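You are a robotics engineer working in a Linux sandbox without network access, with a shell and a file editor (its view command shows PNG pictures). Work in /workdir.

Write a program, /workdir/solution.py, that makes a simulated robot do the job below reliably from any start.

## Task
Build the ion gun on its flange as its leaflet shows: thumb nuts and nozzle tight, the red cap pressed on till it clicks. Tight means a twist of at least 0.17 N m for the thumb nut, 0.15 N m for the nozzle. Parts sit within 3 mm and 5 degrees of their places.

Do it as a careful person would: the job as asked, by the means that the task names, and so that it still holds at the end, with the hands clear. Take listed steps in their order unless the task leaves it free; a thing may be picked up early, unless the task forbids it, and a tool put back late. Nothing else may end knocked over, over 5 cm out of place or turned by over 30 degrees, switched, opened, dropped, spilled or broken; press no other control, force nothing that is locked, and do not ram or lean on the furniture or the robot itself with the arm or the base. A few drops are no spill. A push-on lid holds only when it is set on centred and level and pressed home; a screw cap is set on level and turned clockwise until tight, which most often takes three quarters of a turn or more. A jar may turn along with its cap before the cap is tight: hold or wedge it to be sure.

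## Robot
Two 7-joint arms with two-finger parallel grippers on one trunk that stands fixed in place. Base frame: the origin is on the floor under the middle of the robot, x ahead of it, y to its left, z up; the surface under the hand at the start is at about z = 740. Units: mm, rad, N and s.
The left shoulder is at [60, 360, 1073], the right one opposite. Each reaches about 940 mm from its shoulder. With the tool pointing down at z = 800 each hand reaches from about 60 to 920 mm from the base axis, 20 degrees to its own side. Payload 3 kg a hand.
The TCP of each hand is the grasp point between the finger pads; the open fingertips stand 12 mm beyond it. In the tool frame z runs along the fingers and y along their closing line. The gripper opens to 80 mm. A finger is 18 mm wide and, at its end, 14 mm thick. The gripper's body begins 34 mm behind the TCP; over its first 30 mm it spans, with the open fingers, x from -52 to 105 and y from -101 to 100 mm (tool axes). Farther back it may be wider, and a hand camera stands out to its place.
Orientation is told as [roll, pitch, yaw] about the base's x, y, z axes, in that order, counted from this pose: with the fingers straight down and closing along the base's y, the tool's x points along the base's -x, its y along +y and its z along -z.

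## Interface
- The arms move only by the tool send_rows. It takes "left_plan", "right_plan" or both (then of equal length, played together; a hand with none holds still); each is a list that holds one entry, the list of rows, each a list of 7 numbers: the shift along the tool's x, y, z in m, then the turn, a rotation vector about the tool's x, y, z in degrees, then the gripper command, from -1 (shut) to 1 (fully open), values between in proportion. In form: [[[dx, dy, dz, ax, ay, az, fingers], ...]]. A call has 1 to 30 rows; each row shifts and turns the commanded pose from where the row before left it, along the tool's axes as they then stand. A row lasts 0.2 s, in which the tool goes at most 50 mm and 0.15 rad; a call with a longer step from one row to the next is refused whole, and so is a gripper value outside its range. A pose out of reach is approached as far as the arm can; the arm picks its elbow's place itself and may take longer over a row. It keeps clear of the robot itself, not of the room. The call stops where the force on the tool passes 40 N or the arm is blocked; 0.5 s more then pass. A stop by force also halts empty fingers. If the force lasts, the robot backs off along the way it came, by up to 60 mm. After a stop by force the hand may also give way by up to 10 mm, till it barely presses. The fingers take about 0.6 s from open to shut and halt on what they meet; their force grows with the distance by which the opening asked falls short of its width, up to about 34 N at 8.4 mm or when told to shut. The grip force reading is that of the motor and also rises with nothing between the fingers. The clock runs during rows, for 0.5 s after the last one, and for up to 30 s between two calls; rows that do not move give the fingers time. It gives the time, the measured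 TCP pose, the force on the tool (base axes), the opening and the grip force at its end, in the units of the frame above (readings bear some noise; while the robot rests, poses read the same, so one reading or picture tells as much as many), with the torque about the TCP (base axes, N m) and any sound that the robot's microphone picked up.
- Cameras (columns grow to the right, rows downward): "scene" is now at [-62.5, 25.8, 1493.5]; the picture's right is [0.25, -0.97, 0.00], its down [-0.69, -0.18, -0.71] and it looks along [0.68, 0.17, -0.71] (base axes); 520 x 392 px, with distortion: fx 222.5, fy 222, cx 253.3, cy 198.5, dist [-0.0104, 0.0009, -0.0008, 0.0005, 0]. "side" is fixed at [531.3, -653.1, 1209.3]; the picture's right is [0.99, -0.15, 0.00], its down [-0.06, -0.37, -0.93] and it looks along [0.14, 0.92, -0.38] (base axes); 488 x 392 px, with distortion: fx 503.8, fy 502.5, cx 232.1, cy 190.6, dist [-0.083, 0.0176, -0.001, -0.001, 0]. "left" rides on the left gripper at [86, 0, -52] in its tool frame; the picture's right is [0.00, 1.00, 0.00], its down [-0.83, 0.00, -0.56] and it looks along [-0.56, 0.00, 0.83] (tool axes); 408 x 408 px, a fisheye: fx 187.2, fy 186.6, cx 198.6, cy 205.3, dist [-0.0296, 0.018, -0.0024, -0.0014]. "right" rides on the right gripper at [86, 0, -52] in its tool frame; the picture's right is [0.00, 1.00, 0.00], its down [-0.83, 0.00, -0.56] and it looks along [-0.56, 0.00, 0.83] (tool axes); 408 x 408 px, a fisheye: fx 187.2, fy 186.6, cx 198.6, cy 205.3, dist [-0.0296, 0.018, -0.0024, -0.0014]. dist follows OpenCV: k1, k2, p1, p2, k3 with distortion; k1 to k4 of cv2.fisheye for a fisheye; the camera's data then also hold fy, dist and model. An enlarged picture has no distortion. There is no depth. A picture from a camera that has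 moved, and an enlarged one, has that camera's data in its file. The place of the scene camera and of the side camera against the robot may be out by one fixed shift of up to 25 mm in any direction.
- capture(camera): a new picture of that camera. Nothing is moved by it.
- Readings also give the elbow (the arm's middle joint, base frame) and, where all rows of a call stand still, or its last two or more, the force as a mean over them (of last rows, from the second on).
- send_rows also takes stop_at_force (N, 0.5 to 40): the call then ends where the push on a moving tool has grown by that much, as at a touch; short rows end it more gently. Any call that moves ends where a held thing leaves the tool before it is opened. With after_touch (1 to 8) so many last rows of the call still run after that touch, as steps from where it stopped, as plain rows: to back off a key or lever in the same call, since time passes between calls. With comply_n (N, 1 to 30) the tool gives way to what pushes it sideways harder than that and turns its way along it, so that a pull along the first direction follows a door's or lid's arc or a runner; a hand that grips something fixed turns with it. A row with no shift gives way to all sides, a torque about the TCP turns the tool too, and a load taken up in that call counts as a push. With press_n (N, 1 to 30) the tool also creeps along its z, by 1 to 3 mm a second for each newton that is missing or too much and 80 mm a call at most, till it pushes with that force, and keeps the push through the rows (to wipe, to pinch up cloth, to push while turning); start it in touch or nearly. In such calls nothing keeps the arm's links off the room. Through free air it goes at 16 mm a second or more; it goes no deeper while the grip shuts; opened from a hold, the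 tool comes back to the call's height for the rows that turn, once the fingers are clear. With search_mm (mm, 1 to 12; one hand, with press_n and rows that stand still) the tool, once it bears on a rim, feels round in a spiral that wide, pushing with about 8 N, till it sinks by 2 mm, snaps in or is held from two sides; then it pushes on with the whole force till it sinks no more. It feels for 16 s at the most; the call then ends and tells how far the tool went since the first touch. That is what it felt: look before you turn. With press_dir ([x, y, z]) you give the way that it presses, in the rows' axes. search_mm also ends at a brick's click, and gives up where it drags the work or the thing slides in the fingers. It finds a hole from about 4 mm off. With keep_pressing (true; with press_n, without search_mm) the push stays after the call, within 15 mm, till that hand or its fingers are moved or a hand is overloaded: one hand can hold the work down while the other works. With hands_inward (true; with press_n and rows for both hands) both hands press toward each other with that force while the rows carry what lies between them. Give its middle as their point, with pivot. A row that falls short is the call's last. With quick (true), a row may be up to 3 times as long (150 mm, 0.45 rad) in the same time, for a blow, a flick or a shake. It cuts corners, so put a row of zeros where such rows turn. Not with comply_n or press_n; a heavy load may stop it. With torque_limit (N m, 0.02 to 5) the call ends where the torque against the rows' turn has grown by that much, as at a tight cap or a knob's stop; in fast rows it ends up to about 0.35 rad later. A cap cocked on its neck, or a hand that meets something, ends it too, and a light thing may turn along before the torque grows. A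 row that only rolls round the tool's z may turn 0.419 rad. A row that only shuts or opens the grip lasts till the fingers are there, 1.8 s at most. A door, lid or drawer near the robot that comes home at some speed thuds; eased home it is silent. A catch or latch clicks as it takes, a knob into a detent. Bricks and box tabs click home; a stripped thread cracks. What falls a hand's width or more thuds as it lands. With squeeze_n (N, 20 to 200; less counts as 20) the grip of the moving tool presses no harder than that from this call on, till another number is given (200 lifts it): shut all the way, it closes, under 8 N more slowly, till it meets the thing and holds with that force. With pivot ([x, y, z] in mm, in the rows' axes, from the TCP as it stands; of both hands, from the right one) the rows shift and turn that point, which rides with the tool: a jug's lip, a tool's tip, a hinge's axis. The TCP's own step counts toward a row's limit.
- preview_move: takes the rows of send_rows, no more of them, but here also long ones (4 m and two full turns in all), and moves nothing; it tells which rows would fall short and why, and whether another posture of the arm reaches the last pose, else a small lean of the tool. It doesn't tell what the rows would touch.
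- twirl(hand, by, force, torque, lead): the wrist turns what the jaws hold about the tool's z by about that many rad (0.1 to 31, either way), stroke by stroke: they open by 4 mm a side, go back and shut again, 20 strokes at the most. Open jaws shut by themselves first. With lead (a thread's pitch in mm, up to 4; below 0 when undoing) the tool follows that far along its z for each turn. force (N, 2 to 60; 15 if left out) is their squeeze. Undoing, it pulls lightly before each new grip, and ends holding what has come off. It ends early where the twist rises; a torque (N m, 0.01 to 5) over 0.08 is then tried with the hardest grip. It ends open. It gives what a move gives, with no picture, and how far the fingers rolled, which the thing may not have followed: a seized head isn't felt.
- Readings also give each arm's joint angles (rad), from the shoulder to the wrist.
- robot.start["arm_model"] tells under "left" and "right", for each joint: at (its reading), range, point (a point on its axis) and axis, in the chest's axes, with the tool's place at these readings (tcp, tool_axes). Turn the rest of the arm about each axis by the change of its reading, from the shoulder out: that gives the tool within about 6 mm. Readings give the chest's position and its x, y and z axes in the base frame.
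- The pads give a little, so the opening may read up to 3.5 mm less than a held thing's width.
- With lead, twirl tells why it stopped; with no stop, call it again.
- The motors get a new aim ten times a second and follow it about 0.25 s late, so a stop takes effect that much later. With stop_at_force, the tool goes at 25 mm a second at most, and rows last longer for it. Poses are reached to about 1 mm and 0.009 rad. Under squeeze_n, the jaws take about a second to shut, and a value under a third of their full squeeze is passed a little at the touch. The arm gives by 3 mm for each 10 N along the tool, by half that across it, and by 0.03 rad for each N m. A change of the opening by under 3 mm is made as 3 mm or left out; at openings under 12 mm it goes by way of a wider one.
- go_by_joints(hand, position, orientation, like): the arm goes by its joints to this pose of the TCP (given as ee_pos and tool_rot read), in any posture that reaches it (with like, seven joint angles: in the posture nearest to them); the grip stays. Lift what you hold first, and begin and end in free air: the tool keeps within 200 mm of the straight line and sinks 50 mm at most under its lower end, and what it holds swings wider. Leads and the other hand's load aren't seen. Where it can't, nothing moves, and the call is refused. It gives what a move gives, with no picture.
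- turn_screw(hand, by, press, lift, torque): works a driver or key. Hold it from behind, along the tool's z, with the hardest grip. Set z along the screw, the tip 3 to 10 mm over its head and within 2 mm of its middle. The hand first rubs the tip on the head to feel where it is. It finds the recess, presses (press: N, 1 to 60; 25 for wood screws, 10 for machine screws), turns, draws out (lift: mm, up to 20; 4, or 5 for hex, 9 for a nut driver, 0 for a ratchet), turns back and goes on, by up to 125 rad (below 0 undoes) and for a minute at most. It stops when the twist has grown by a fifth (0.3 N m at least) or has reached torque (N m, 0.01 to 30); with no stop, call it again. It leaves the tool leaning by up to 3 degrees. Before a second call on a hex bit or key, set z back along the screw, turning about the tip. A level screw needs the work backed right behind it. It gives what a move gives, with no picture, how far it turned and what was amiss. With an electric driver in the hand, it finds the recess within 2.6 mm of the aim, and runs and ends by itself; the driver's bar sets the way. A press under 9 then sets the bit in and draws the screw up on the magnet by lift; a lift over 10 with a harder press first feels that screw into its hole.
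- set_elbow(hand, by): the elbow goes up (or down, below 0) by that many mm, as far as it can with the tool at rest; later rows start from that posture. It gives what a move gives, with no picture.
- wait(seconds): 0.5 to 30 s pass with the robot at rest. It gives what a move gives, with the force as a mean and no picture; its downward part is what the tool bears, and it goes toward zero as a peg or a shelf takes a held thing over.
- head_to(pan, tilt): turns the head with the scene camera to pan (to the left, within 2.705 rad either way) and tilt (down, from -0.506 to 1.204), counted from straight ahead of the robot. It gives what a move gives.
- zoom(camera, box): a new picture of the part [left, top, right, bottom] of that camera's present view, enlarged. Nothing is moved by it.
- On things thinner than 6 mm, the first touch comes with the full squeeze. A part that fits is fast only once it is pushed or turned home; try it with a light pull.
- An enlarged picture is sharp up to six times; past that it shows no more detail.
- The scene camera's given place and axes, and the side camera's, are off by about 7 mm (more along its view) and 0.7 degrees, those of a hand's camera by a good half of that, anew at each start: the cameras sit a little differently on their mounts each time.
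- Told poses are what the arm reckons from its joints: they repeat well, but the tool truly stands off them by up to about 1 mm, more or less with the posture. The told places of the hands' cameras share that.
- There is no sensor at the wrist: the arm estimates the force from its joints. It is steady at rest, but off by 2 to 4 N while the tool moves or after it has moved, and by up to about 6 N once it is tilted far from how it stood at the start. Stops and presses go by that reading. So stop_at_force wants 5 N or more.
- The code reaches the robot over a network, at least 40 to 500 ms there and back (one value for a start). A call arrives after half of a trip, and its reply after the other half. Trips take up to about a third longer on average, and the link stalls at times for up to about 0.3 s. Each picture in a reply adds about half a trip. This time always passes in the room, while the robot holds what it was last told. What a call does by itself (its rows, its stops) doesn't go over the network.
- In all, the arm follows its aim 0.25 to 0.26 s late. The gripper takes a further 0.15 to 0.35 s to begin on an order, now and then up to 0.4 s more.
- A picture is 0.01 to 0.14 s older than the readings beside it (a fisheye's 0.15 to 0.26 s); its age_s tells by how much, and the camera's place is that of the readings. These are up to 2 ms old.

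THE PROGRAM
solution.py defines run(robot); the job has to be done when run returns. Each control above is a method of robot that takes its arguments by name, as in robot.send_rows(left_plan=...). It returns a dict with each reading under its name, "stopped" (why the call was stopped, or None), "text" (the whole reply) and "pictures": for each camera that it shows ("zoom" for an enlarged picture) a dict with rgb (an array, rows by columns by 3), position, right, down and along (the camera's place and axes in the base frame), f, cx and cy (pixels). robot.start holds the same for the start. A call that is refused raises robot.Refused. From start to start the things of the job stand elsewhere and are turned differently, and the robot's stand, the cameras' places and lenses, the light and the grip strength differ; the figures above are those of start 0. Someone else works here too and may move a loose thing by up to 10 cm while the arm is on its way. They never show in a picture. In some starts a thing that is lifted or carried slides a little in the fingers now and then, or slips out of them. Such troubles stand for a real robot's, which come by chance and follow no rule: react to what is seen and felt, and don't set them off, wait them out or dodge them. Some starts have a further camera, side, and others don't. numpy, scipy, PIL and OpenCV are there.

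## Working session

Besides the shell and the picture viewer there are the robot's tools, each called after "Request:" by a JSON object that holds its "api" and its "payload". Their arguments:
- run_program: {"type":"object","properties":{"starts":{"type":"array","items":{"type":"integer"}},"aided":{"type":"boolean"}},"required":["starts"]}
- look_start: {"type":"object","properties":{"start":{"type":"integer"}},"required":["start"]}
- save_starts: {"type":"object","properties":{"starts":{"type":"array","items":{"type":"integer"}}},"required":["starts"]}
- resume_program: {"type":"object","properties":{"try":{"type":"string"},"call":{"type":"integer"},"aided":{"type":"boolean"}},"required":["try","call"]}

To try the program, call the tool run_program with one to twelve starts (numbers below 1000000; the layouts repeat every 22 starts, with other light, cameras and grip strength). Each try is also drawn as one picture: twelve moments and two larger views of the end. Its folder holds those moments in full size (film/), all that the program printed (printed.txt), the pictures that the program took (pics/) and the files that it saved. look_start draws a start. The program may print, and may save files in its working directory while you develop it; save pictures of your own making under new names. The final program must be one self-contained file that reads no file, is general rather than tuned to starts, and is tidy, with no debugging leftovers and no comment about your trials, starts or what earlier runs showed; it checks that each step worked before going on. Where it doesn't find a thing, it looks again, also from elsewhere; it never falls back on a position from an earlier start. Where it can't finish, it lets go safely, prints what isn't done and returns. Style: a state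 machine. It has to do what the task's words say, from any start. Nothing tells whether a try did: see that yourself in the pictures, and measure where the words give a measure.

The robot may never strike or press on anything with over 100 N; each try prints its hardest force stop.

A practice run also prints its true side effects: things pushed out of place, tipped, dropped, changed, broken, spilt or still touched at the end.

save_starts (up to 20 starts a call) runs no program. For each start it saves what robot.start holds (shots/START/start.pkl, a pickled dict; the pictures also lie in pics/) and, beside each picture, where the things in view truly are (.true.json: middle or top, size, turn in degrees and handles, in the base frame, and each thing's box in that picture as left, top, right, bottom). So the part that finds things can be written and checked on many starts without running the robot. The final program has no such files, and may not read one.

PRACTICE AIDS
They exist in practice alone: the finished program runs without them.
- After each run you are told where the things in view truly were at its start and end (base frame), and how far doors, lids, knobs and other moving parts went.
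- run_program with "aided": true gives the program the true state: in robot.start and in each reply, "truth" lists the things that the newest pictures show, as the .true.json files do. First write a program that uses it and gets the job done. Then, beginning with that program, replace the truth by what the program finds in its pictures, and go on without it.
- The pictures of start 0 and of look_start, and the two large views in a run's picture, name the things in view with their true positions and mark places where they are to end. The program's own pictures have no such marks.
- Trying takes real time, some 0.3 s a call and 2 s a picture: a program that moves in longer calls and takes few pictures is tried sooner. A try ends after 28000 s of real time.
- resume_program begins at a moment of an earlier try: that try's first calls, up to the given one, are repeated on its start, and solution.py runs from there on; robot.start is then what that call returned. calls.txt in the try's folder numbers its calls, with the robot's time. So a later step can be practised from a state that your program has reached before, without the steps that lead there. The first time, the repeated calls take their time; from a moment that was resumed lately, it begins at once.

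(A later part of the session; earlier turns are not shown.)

```bash
cd /workdir; cat dev/build.sh; ls runs; wc -l src/*
```

```text
#!/bin/bash
# build.sh [extra files]: core into dev/core.py, core + extras into solution.py
cd /workdir; cat src/*.py > dev/core.py; cat dev/core.py "$@" > solution.py; python3 -m py_compile solution.py
002_start1
003_start0
004_start0
005_start0
006_start0
007_start0
008_start10
008_start7
009_start0
009_start1
009_start10
009_start12
009_start15
009_start17
009_start18
009_start19
009_start2
009_start6
009_start7
009_start8
010_start0
011_start0
012_start0
013_start0
014_start0
015_start0
016_start0
017_start0
018_start0
019_start0
019_start1
019_start2
019_start3
020_start2
020_start3
021_start10
021_start3
022_start10
022_start11
022_start12
022_start13
022_start14
022_start15
022_start4
022_start5
022_start6
022_start7
022_start8
022_start9
023_start14
023_start15
023_start16
023_start17
023_start18
023_start4
023_start5
023_start6
023_start8
023_start9
024_start17
024_start2
024_start3
024_start8
024_start9
025_start0
025_start1
025_start11
025_start14
025_start19
025_start2
025_start3
025_start4
025_start5
025_start8
    94 src/a_head.py
   221 src/b_shapes.py
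   234 src/c_vision.py
   288 src/d_hand.py
   394 src/e_bench.py
   368 src/f_plan.py
   470 src/g_job.py
  2069 total
```

```bash
cd /workdir; cat src/g_job.py
```

```text
# --------------------------------------------------------------------------- the job

TOUCH = 15          # the force that ends a guarded move
FIRM_PUSH = 34      # the hardest push on the cap
PITCH = 1.0         # of the threads


class Job:
    """The state machine. Each state is a method that returns the next one, or None at the end."""
    SETBACKS, SURVEYS, MOVES = 10, 3, 10    # at the most, for one part

    def __init__(self, robot):
        self.robot, self.bench = robot, Bench()
        self.hands = [Hand(robot, "left"), Hand(robot, "right")]
        self.hand = self.hands[0]       # the one at work; the other is parked
        self.thing = self.plan = None
        self.lost_at = None             # about where a thing went astray
        self.held_at = None             # where the fingers last felt the part
        self.bad_takes = []             # poses in which they failed to get it
        self.calibrated = self.holding = False
        self.at_seat = self.fast = False    # whether the part was left at its seat, and made fast there
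        self.rise = 0.0                 # how far over its seat it was last seen
        self.setbacks = self.surveys = self.moves = 0

    @property
    def to_do(self):
        return LEAFLET[len(self.bench.built):]

    @property
    def seat(self):
        return self.to_do[0]

    @property
    def kinds(self):
        return list(dict.fromkeys(seat.kind for seat in self.to_do))

    def run(self, state):
        while state:
            try:
                state = state()
            except (Trouble, self.robot.Refused) as trouble:
                print(f"Setback: {trouble}")
                self.setbacks += 1
                if self.setbacks <= self.SETBACKS + 3:
                    state = self.recover
                else:
                    state = None if state == self.finish else self.finish
        self.report()

    # ---- helpers

    def use(self, hand):
        for other in self.hands:
            if other is not hand:
                other.park(self.bench.travel_z)
        self.hand = hand

    def nearest_hand(self, point):
        pose = Pose(point + 100 * UP)
        return min(self.hands, key=lambda hand: max(hand.strain(pose), 0.5) + 0.3 * (hand is not self.hand))

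    def views_of(self, point, radius, distance=175):
        self.use(self.nearest_hand(point))
        views = spread_views(self.hand, self.bench, point, radius, 3, distance)
        if len(views) < 2:
            raise Trouble("found no way to look at a place from two sides")
        return views

    def look_round(self, point, radius, distance, doubted=()):
        """Looks at a place from several sides, and renews what is known of the things there."""
        bench = self.bench
        views = self.views_of(point, radius + 22, distance)
        near = [thing for thing in bench.loose if np.linalg.norm((thing.middle - point)[:2]) < radius]
        others = [thing for thing in bench.loose if thing not in near]
        offsets = np.arange(-radius, radius + 1, 1.0 if radius < 80 else 2.0)
        found = bench.detect(views, self.kinds, point + grid(offsets, offsets, [0])[:, :, 0], near, others, doubted)
        bench.loose = others + found
        return found

    def feasible(self, plans):
        """The first plan that its arm can follow from end to end, and that has not failed already."""
        height = self.bench.travel_z
        for plan in islice(plans, 30):
            if all(plan.take.apart(pose) > 20 for pose in self.bad_takes):
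                self.use(plan.hand)
                onward = plan.take.at_height(height), plan.put.at_height(height), plan.put
                if plan.hand.route(plan.take, height, *onward):
                    return plan
        return None

    def lift(self):
        """Takes the hand straight up, slowly at first."""
        hand, height = self.hand, self.bench.travel_z
        if hand.pose.pos[2] < height - 20:
            hand.move(hand.pose.shifted(16 * UP), step=8.1)
        hand.move(hand.pose.at_height(max(hand.pose.pos[2], height)))
        if np.linalg.norm(hand.frame.pos - hand.aim.pos) > 1.5:
            hand.resync()

    def check_grip(self):
        name, width = self.plan.thing.kind.name, self.hand.width
        if not -3.5 < width - self.plan.width < 1.5:
            raise Trouble(f"the fingers are {width:.1f} mm apart, which doesn't fit the {name}")
        self.held_at = self.hand.frame.pos

    def let_go(self, slack):
        self.hand.set_gap(self.plan.width + slack)
        self.holding = False
        self.lift()

    def report(self):
        for seat in self.to_do:
            print(f"Not done: {seat.kind.name}")
        if not self.to_do:
            print("The ion gun is built.")

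    # ---- finding the parts

    def survey(self):
        """Photographs the whole bench, from other places each time."""
        bench, shots = self.bench, {}
        self.surveys += 1
        ahead, aside = [(0, 0), (40, 60), (-30, -50)][(self.surveys - 1) % 3]
        for hand, stations in zip(self.hands, ((160, 320, 480, 640), (0, -160, -320, -480))):
            self.use(hand)
            shots[hand] = []
            for y in np.array(stations) + aside:
                hand.gap = hand.WIDE
                path = hand.route(Pose(np.array([630.0 + ahead, y, 1020]), 0, 0.1), bench.travel_z)
                if path:
                    hand.move(*path)
                    shots[hand] += [hand.shoot(np.array([x, y + side, bench.mat_z]), radius)
                                    for x, radius in ((575, 135), (795, 135)) for side in (-80, 80)]
            hand.balance(shots[hand])
        if not self.calibrated:
            bench.find_flange([hand.view(shot) for hand in self.hands for shot in shots[hand]])
            self.calibrate()
        views = [hand.view(shot) for hand in self.hands for shot in shots[hand]]
        bench.find_table(views)
        bench.loose = bench.detect(views, self.kinds, bench.plane(), bench.loose)
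        return self.choose

    def calibrate(self):
        bench = self.bench
        for hand in sorted(self.hands, key=lambda hand: -hand.strain(Pose(bench.flange.pos + 100 * UP))):
            self.use(hand)
            shots = []
            for pose in telling_viewpoints(hand, bench, 8):
                path = hand.route(pose, bench.flange.pos[2] + LOOK_HEIGHT)
                if path:
                    hand.move(*path)
                    shots.append(hand.shoot(bench.flange.pos, 70))
            bench.flange = bench.kit = calibrate(hand, bench, shots)
        self.calibrated = True

    def choose(self):
        """Picks the thing to work on: of the kind that is due, and as easy to take as can be."""
        if not self.to_do:
            return self.finish
        things = [thing for thing in self.bench.loose if thing.kind is self.seat.kind]
        if not things:
            return self.search
        if self.thing not in things or self.thing.failures > min(thing.failures for thing in things):
            self.thing = max(things, key=lambda thing: thing.match - 0.2 * thing.frame.tilt - thing.failures)
        return self.decide if self.thing.inspected else self.inspect

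    def search(self):
        """Looks for a missing part: where one went astray, among the doubtful things, then everywhere."""
        if self.lost_at is not None:
            point, self.lost_at = self.lost_at, None
            self.look_round(np.r_[point[:2], self.bench.mat_z], 115, 240)
            return self.choose
        loose, wanted = self.bench.loose, [seat.kind for seat in self.to_do]
        surplus = [thing for thing in loose if not thing.inspected
                   and sum(other.kind is thing.kind for other in loose) > wanted.count(thing.kind)]
        if surplus:
            self.thing = min(surplus, key=lambda thing: thing.match + (thing.kind.colour != self.seat.kind.colour))
            return self.inspect
        return self.survey if self.surveys < self.SURVEYS else self.finish

    def inspect(self):
        """Has a close look at the chosen thing, to be sure what it is and how it lies."""
        bench, old = self.bench, self.thing
        bench.loose.remove(old)
        self.lost_at = old.middle
        found = self.look_round(old.middle, max(32, old.kind.shape.size), 175, [old])
        away = [np.linalg.norm((thing.middle - old.middle)[:2]) for thing in found]
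        for thing, distance in zip(found, away):
            thing.inspected = distance < 20
        same = [k for k, thing in enumerate(found) if thing.kind is old.kind]
        if same:
            self.thing = found[min(same, key=away.__getitem__)]
            self.thing.failures, self.thing.turns_left = old.failures, old.turns_left
        elif old.match > 0.6 and not any(thing.inspected for thing in found):
            return self.search
        self.lost_at = None
        return self.choose

    # ---- handling them

    def decide(self):
        """Plans the next step with the thing. With no good way to take it, a neighbour is moved or any grip is tried."""
        hands, bench, thing, seat = self.hands, self.bench, self.thing, self.seat
        self.moves += 1
        if self.moves > self.MOVES + self.setbacks:
            return self.finish
        for turns_left in sorted({thing.turns_left - 1, 2}):
            self.plan = self.feasible(plans_toward(hands, bench, thing, seat, turns_left))
            if self.plan:
                return self.take
        near = neighbours(bench, thing)
        in_the_way = [other for other in near if any(plans_toward(hands, bench.with_loose(other), thing, seat))]
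        if thing.failures or not in_the_way:
            self.plan = self.feasible(moving_plans(hands, bench, thing, hands, anyhow=True))
        for other in () if self.plan else in_the_way + near:
            if not other.inspected:
                self.thing = other
                return self.inspect
            self.plan = self.feasible(moving_plans(hands, bench, other, hands))
            if self.plan:
                break
        if not self.plan:
            thing.failures += 1
            self.bad_takes.clear()
            raise Trouble(f"found no way to take the {thing.kind.name}")
        return self.take

    def take(self):
        bench, plan, hand = self.bench, self.plan, self.hand
        thing = self.thing = plan.thing
        hand.gap = plan.gap
        hand.travel(plan.take.shifted((thing.skin[:, 2].max() + 28 - plan.take.pos[2]) * UP), bench.travel_z)
        self.bad_takes.append(plan.take)
        shift = bench.confirm(thing, hand.look(thing.middle, thing.kind.shape.size + 10))
        if shift is None:
            raise Trouble(f"the {thing.kind.name} is not seen where it was")
        hand.move(plan.take.shifted(shift), step=8, stop_at_force=TOUCH)
        hand.set_gap(0, squeeze_n=200)
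        if not plan.by_sides and hand.width > 6:
            plan.width = hand.width     # the part may have turned in the fingers
        self.check_grip()
        self.bad_takes.pop()
        seen = hand.frame.inverse() @ thing.frame.shifted(shift)
        plan.held = squared(thing.kind, seen) if plan.by_sides else seen
        self.holding, self.thing = True, None
        bench.loose.remove(thing)
        self.lift()
        self.check_grip()
        return self.aim if plan.seat else self.set_down

    def set_down(self):
        bench, plan, hand = self.bench, self.plan, self.hand
        kind, back = plan.thing.kind, plan.put is plan.take
        hand.travel(plan.put.at_height(bench.travel_z), bench.travel_z)
        self.check_grip()
        spot = np.r_[(plan.put.frame @ plan.held)(kind.shape.middle)[:2], bench.mat_z]
        radius, carried = kind.shape.size + 16, Thing(kind, hand.frame @ plan.held)
        if not back and not bench.is_bare(spot, radius, hand.look(spot, radius + 10), carried):
            self.lost_at = spot
            raise Trouble("the spot for setting down is no longer free")
        hand.move(plan.put.shifted(18 * UP))
        self.check_grip()
        hand.feel(plan.put, step=4, stop_at_force=8)
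        self.thing = replace(at_rest(bench, kind, hand.frame @ plan.held), match=1.0, failures=plan.thing.failures,
                             turns_left=plan.turns_left)
        bench.loose.append(self.thing)
        self.let_go(LET_GO if back else 14)
        return self.inspect if self.lost_at is None else self.search

    # ---- building

    def over_seat(self, height):
        """The pose that holds the part upright over its seat, with its foot at this height."""
        plan, flange = self.plan, self.bench.flange
        yaw = plan.put.yaw
        if plan.seat.kind.plate:
            heading = (upright_at(plan.held, flange.pos, yaw).frame @ plan.held).heading
            yaw += wrap(flange.heading - heading, 120 * DEG)
        return upright_at(plan.held, self.bench.seated(plan.seat, height).pos, yaw)

    def lowest_foot(self):
        """The least height of the held part's foot at which the hand still clears the rods."""
        tips = self.over_seat(0).frame(box_corners(gripper_boxes(self.plan.width)[:2]))[..., 2].min()
        return self.seat.lowest + self.bench.flange.pos[2] - tips

    def foot(self):
        """The height of the held part's foot over the flange."""
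        return self.bench.flange.local(self.hand.frame(self.plan.held.pos))[2]

    def lower(self, height):
        """Goes straight down until the part's foot is at this height, or is held up."""
        hand = self.hand
        hand.feel(hand.pose.at_height(self.over_seat(height).pos[2]), step=4, lag=12, stop_at_force=TOUCH)
        self.check_grip()

    def sight_part(self):
        """How far over its seat the hand's camera shows the part from where it is; None if it doesn't."""
        bench, seat = self.bench, self.seat
        return bench.rise(seat, [self.hand.look(bench.seated(seat).pos + 10 * UP, seat.kind.shape.size + 18)])

    def aim(self):
        """Measures the flange and the part in the fingers, both with the arm as it will come down."""
        bench, plan, hand, seat = self.bench, self.plan, self.hand, self.seat
        hand.travel(plan.put.at_height(bench.travel_z), bench.travel_z)
        self.check_grip()
        if not bench.sight_flange(hand.look(bench.flange.pos, 62), [(seat.kind.shape, hand.frame @ plan.held)]):
            print("The flange is hard to see from here.")
        top = max([ROD_TOP] + [other.home + other.kind.shape.height for other in bench.built])
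        self.at_seat, self.rise = True, seat.entry - seat.home
        hand.move(self.over_seat(top + 12))
        self.check_grip()
        plan.held = measure_held(hand, seat.kind, plan.held)
        lowest = self.over_seat(max(seat.home, self.lowest_foot()))
        if room(bench, lowest, plan.width + LET_GO, bench.obstacles(lowest.pos), lifts=range(0, 90, 10)) <= 0:
            raise Trouble(f"the {seat.kind.name} has slid too far in the fingers")
        hand.move(self.over_seat(top + 6), step=15)
        hand.move(self.over_seat(seat.entry + 3), step=15, stop_at_force=TOUCH)
        return self.insert

    def insert(self):
        """Brings the part down onto its mate, as far as the hand can go."""
        hand, seat = self.hand, self.seat
        end = max(seat.home + max(0.3, seat.driven - 1.2), self.lowest_foot())
        hand.sounds = ""
        self.lower(end)
        if self.foot() > max(end + 2.5, seat.entry - 3):
            hand.find_hole()
            self.lower(end)
        if self.foot() > end + 3.2:
            raise Trouble(f"the {seat.kind.name} did not go on")
        if seat.driven:
            return self.press if seat.clicks else self.tighten
        self.let_go(LET_GO)
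        return self.verify

    def tighten(self):
        """Screws the part down, stroke by stroke, until the wrist has twice felt the twist that is asked.

        Each time the fingers then turn on until they slip; their squeeze is limited to spare the thread.
        """
        bench, plan, hand, seat = self.bench, self.plan, self.hand, self.seat
        rise, felt = min(self.rise + 0.5, seat.driven), []
        start, span = hand.sweep()
        self.holding = False
        while not self.fast and len(felt) < 7:
            centred = Pose(bench.seated(seat, seat.home + max(rise, 0) + seat.tips[0] + 11.5).pos, hand.pose.yaw)
            if not hand.gap and (hand.pose.apart(centred) > 4 or not 0 < start - hand.pose.yaw < span - 1):
                hand.set_gap(plan.width + 8)
            if hand.gap:
                if hand.pose.apart(centred) > 1.1:
                    hand.move(centred, step=4)
                hand.play(hand.rolling(hand.pose.yaw - start) + hand.gripping(0), squeeze_n=32)
            self.check_grip()
            if rise < 0:
                felt.append(hand.meets_twist(1.1 * seat.twist))
            angle, step = (0.6, 0.13) if any(felt[-1:]) else (hand.pose.yaw - start + span, hand.ROLL)
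            hand.play(hand.rolling(angle, step) + hand.gripping(plan.width + 8))
            rise -= PITCH * angle / (2 * np.pi)
            self.fast = sum(felt[-3:]) > 1
        self.lift()
        return self.verify

    def press(self):
        """Presses the held part on, no harder than the fingers can without slipping."""
        hand = self.hand
        hand.press(min(FIRM_PUSH, 0.85 * hand.squeeze))
        self.fast = hand.heard_click
        self.let_go(LET_GO)
        return self.verify

    def push_home(self):
        """Presses on the top of a part that has not clicked yet."""
        bench, seat = self.bench, self.seat
        top = bench.seated(seat, seat.home + seat.driven + seat.kind.shape.height).pos
        for hand, pose in pushing_poses(self.hands, bench, top)[self.setbacks // 2:]:
            self.use(hand)
            if hand.route(pose.at_height(bench.travel_z), bench.travel_z, pose.shifted(-20 * UP)):
                break
        else:
            raise Trouble(f"found no way to press on the {seat.kind.name}")
        hand.set_gap(0)
        hand.travel(pose.at_height(bench.travel_z), bench.travel_z)
        hand.move(pose.shifted(4 * UP), step=15, stop_at_force=TOUCH)
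        hand.move(pose, step=2)
        hand.press(FIRM_PUSH)
        self.fast = hand.heard_click
        self.lift()
        hand.set_gap(hand.WIDE)
        return self.verify

    def verify(self):
        """Checks that the part sits on its seat; in doubt, from several sides."""
        bench, seat = self.bench, self.seat
        name, self.rise = seat.kind.name, self.sight_part()
        if self.rise is None or abs(self.rise) > 1.5:
            views = self.views_of(bench.seated(seat).pos + 10 * UP, seat.kind.shape.size + 40)
            self.rise = bench.rise(seat, views)
        if self.rise is None:
            self.at_seat, self.fast, self.lost_at = False, False, bench.flange.pos
            raise Trouble(f"the {name} is not on its seat")
        if self.rise > 2 or (seat.driven and not self.fast):
            self.setbacks += 1
            print(f"The {name} is not home yet.")
            if self.setbacks > self.SETBACKS:
                return self.finish
            return self.push_home if seat.clicks and self.rise < seat.driven + 2 else self.regrip
        bench.built.append(seat)
        print(f"Fitted: {name}")
        self.at_seat = self.fast = False
        self.setbacks = self.surveys = self.moves = 0
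        self.bad_takes.clear()
        if self.hand.cramped:
            self.hand.park(bench.travel_z)
        return self.choose

    def regrip(self):
        """Takes hold of a part that sits on its mate, but is not home."""
        plan, seat = self.plan, self.seat
        self.use(plan.hand)
        hand, pose = self.hand, self.over_seat(max(seat.home + self.rise, self.lowest_foot()))
        hand.gap = plan.width + LET_GO
        hand.travel(pose.at_height(self.bench.travel_z), self.bench.travel_z)
        hand.move(pose, step=8, stop_at_force=TOUCH)
        hand.set_gap(0)
        self.check_grip()
        self.holding, self.fast = True, False
        return self.tighten if seat.twist else self.insert

    # ---- setbacks, and the end

    def recover(self):
        """Gets the hand clear after a setback, and goes on from how things then stand."""
        hand, plan = self.hand, self.plan
        if self.holding and hand.width < 3:
            print(f"The {plan.thing.kind.name} has slipped out of the fingers.")
            self.holding, self.lost_at = False, (self.held_at + hand.frame.pos) / 2
        if not self.holding and not hand.gap:
            hand.set_gap(max(hand.width, plan.width) + LET_GO)
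        self.lift()
        giving_up = self.setbacks > self.SETBACKS
        if self.holding:
            if plan.seat and self.setbacks % 2 and not giving_up:
                return self.aim
            self.plan, self.at_seat = replace(plan, put=plan.take, seat=None, width=hand.width), False
            return self.set_down
        if giving_up:
            return self.finish
        if self.at_seat:
            return self.verify
        if self.bench.table is None:
            return self.survey
        if self.lost_at is not None:
            return self.search
        return self.inspect if self.thing in self.bench.loose else self.choose

    def finish(self):
        """Gently sets down what is still in the fingers, and takes both hands clear."""
        if self.holding:
            self.hand.feel(self.hand.pose.at_height(self.bench.table_z + 15), step=5, stop_at_force=8)
            self.let_go(LET_GO)
        for hand in self.hands:
            hand.park(self.bench.travel_z)
        return None


def run(robot):
    job = Job(robot)
    job.run(job.survey)
```

```bash
cd /workdir; dev/build.sh dev/hk_dev.py dev/hk_log.py; cp dev/core.py bak/core_026.py; cat dev/hk_dev.py dev/hk_log.py; df -h /workdir | tail -1; free -g
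```

```text
import pickle,io,os,sys,base64,zlib
np.set_printoptions(precision=2,suppress=True,linewidth=170)
class Counting:
    def __init__(s,robot,n=0): s._r=robot; s.n=n; s.start=robot.start; s.Refused=robot.Refused; s.log=[]; s.tag=''; s.last=robot.start
    def __getattr__(s,name):
        f=getattr(s._r,name)
        def g(*a,**k):
            s.n+=1
            try: r=f(*a,**k)
            except s.Refused as e: print('    REFUSED',name,str(e)[:150]); raise
            if name=='go_by_joints': print('    JOINTS',k['hand'],s.last[k['hand']+'_joint angles'],r[k['hand']+'_joint angles'],r['stopped'],round(r['clock']-s.last['clock']))
            if 'left_width' in r: s.last=r
            if name=='zoom':
                p=dict(r['pictures']['zoom'],gap=s.last[k['camera']+'_width']); s.log.append((s.n,s.tag,k['camera'],p))
            return r
        return g
_CL={k:v for k,v in list(globals().items()) if isinstance(v,(type,Kind,Shape)) and getattr(v,'__module__',None)==Frame.__module__}
class _P(pickle.Pickler):
    def persistent_id(s,o):
        if isinstance(o,Counting): return 'robot'
        if isinstance(o,Seat): return 'seat%d'%[i for i,q in enumerate(LEAFLET) if q is o][0]
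        for k,v in _CL.items():
            if o is v: return k
class _U(pickle.Unpickler):
    def persistent_load(s,k): return s.robot if k=='robot' else LEAFLET[int(k[4:])] if k.startswith('seat') else _CL[k]
def dumps(o): f=io.BytesIO(); _P(f).dump(o); return f.getvalue()
def loads(b,robot=None): u=_U(io.BytesIO(b)); u.robot=robot; return u.load()
def checkpoint(robot,name,state):
    print(f'== {robot.n} {name}'); open(f'ck_{robot.n}.pkl','wb').write(dumps((robot.n,name,state)))
def show(h,tag=''):
    r=h.reading; print(f"  {tag} t={r.get('clock',0):.0f} pos {h.frame.pos} F {h.force.round(1)} T {np.array(r[h.side+'_ft_torque'])} w {h.width:.1f} g {r[h.side+'_gripper_force']:.0f} stop {r.get('stopped')}", [k+':'+str(v) for k,v in r.items() if 'sound' in k or 'heard' in k])


# ---- dev: logging, checkpoints, resume
import time as _time,builtins as _b
_LOGF=[None]
def print(*a,**k):
    if _LOGF[0] is None: _LOGF[0]=open('dev.txt','a')
    _b.print(*a,**k,file=_LOGF[0],flush=True)
    if a and str(a[0]).startswith(('Setback','The ')): _b.print(*a)
_T0=_time.time()
def _tag(job):
    h=job.hand; return f"[{job.robot.n} t{h.reading.get('clock',0):.0f} {h.side[0]}]"
def _d(job,t):
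    return f"{t.kind.name} {t.middle.round(1)} tilt {t.frame.tilt/DEG:.0f} sc {t.score:.0f} m {t.match:.2f}"
def _wrap(owner,name,after):
    f=getattr(owner,name) if not isinstance(owner,dict) else owner[name]
    def g(*a,**k):
        r=f(*a,**k); after(r,*a,**k); return r
    g.__name__=name
    if isinstance(owner,dict): owner[name]=g
    else: setattr(owner,name,g)
_G=globals(); _J=[None]
_wrap(Bench,'detect',lambda r,b,*a,**k:[print('    saw',_d(None,t)) for t in r])
_wrap(Bench,'confirm',lambda r,*a:print('    confirm',r))
_wrap(Bench,'sight_flange',lambda r,b,*a:print('    flange',r,b.kit.local(b.flange.pos),f'{(b.flange.heading-b.kit.heading)/DEG:.2f}'))
_wrap(Bench,'rise',lambda r,*a:print('    rise',r))
_wrap(_G,'measure_held',lambda r,h,k,held:print('    held',r(k.shape.middle)-held(k.shape.middle),Rotation.from_matrix(r.rot@held.rot.T).as_rotvec(degrees=True),'w',h.width))
_wrap(_G,'calibrate',lambda r,h,b,s:print('    cal',h.side,len(s),h.mount.pos,Rotation.from_matrix(h.mount.rot).as_rotvec(degrees=True),r.pos,round(r.heading/DEG,2)))
def _send(r,h,rows,**o):
    h._f=getattr(h,'_f',[])[-3:]+[(h.force,h.squeeze,h.width)]
    if r: print('    STOP',r[:110],'F',h.force,'w',h.width)
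    if 'press_n' in o: print('    PRESS',[l for l in h.reading['text'].split('\n') if not any(w in l for w in('elbow','joint','chest','head pan',('right_' if h.side=='left' else 'left_')))])
    for k,v in h.reading.items():
        if 'sound' in k or 'heard' in k or 'micro' in k: print('    SOUND',k,v)
_wrap(Hand,'send',_send)
_wrap(Hand,'meets_twist',lambda r,h,t:print(f'    twist {t:.2f}',r,h.reading[h.side+'_ft_torque'][2],'g',h.squeeze,h.width,h.frame.pos))
_wrap(Bench,'is_bare',lambda r,*a:print('    bare',r))
def _feel(r,h,*a,**k):
    if k.get('lag')==30: print('    push',h.frame.pos,h.force,h.sounds)
_wrap(Hand,'feel',_feel)
_wrap(Job,'lower',lambda r,j,e:print(f'    lower to {e:.1f}: foot {j.foot():.1f} off',(j.hand.frame(j.plan.held.pos)-j.bench.seated(j.seat).pos)[:2],'F',j.hand.force))
def _plan(p,job,*a):
    if p: print(f"    plan {p.hand.side} {p.thing.kind.name} take y{p.take.yaw/DEG:.0f} p{p.take.pitch/DEG:.0f} gap {p.gap:.1f} put {p.put.pos.round()} y{p.put.yaw/DEG:.0f} p{p.put.pitch/DEG:.0f} {'FIT' if p.seat else 'left %d'%p.turns_left} held {p.held.pos}")
_wrap(Job,'feasible',_plan)
def _state(name):
    f=getattr(Job,name)
    def g(job):
        if name in CHECK and not getattr(job,'_skip',False): open(f'ck_{job.robot.n}_{name}.pkl','wb').write(dumps((job.robot.n,name,job)))
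        job._skip=False; job.robot.tag=name
        if name!='choose': print(_tag(job),name,f'cpu {_time.process_time():.0f} wall {_time.time()-_T0:.0f}',f'foot {job.foot():.1f} F {job.hand.force}' if job.holding and name in('tighten','press','recover') else '')
        if STOP and STOP(job,name): return None
        return OVERRIDE.get(name,f)(job)
    g.__name__=name; setattr(Job,name,g)
CHECK={'decide','take','aim','insert','tighten','press','inspect','verify','recover','search','set_down','push_home','regrip'}; STOP=None; OVERRIDE={}; AFTER=lambda job:None; RESUME=None
for _n in 'survey choose search inspect decide take set_down aim insert tighten press verify regrip push_home recover finish'.split(): _state(_n)
def run(robot):
    robot=Counting(robot)
    if RESUME:
        robot.n,name,job=loads(open('/workdir/runs/'+RESUME,'rb').read(),robot); job._skip=True; job.bench.built=LEAFLET[:len(job.bench.built)]; state=getattr(job,name)
    else: job=Job(robot); state=job.survey
    _J[0]=job
    try: job.run(state); AFTER(job)
    finally:
        [pickle.dump(robot.log[k:k+50],open(f'log{k//50:02d}.pkl','wb')) for k in range(0,len(robot.log),50)]; _b.print('left',len(job.to_do))
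/dev/vda        252G   13G   69G  16% /
               total        used        free      shared  buff/cache   available
Mem:               3           0           2           0           0           3
Swap:              0           0           0
```

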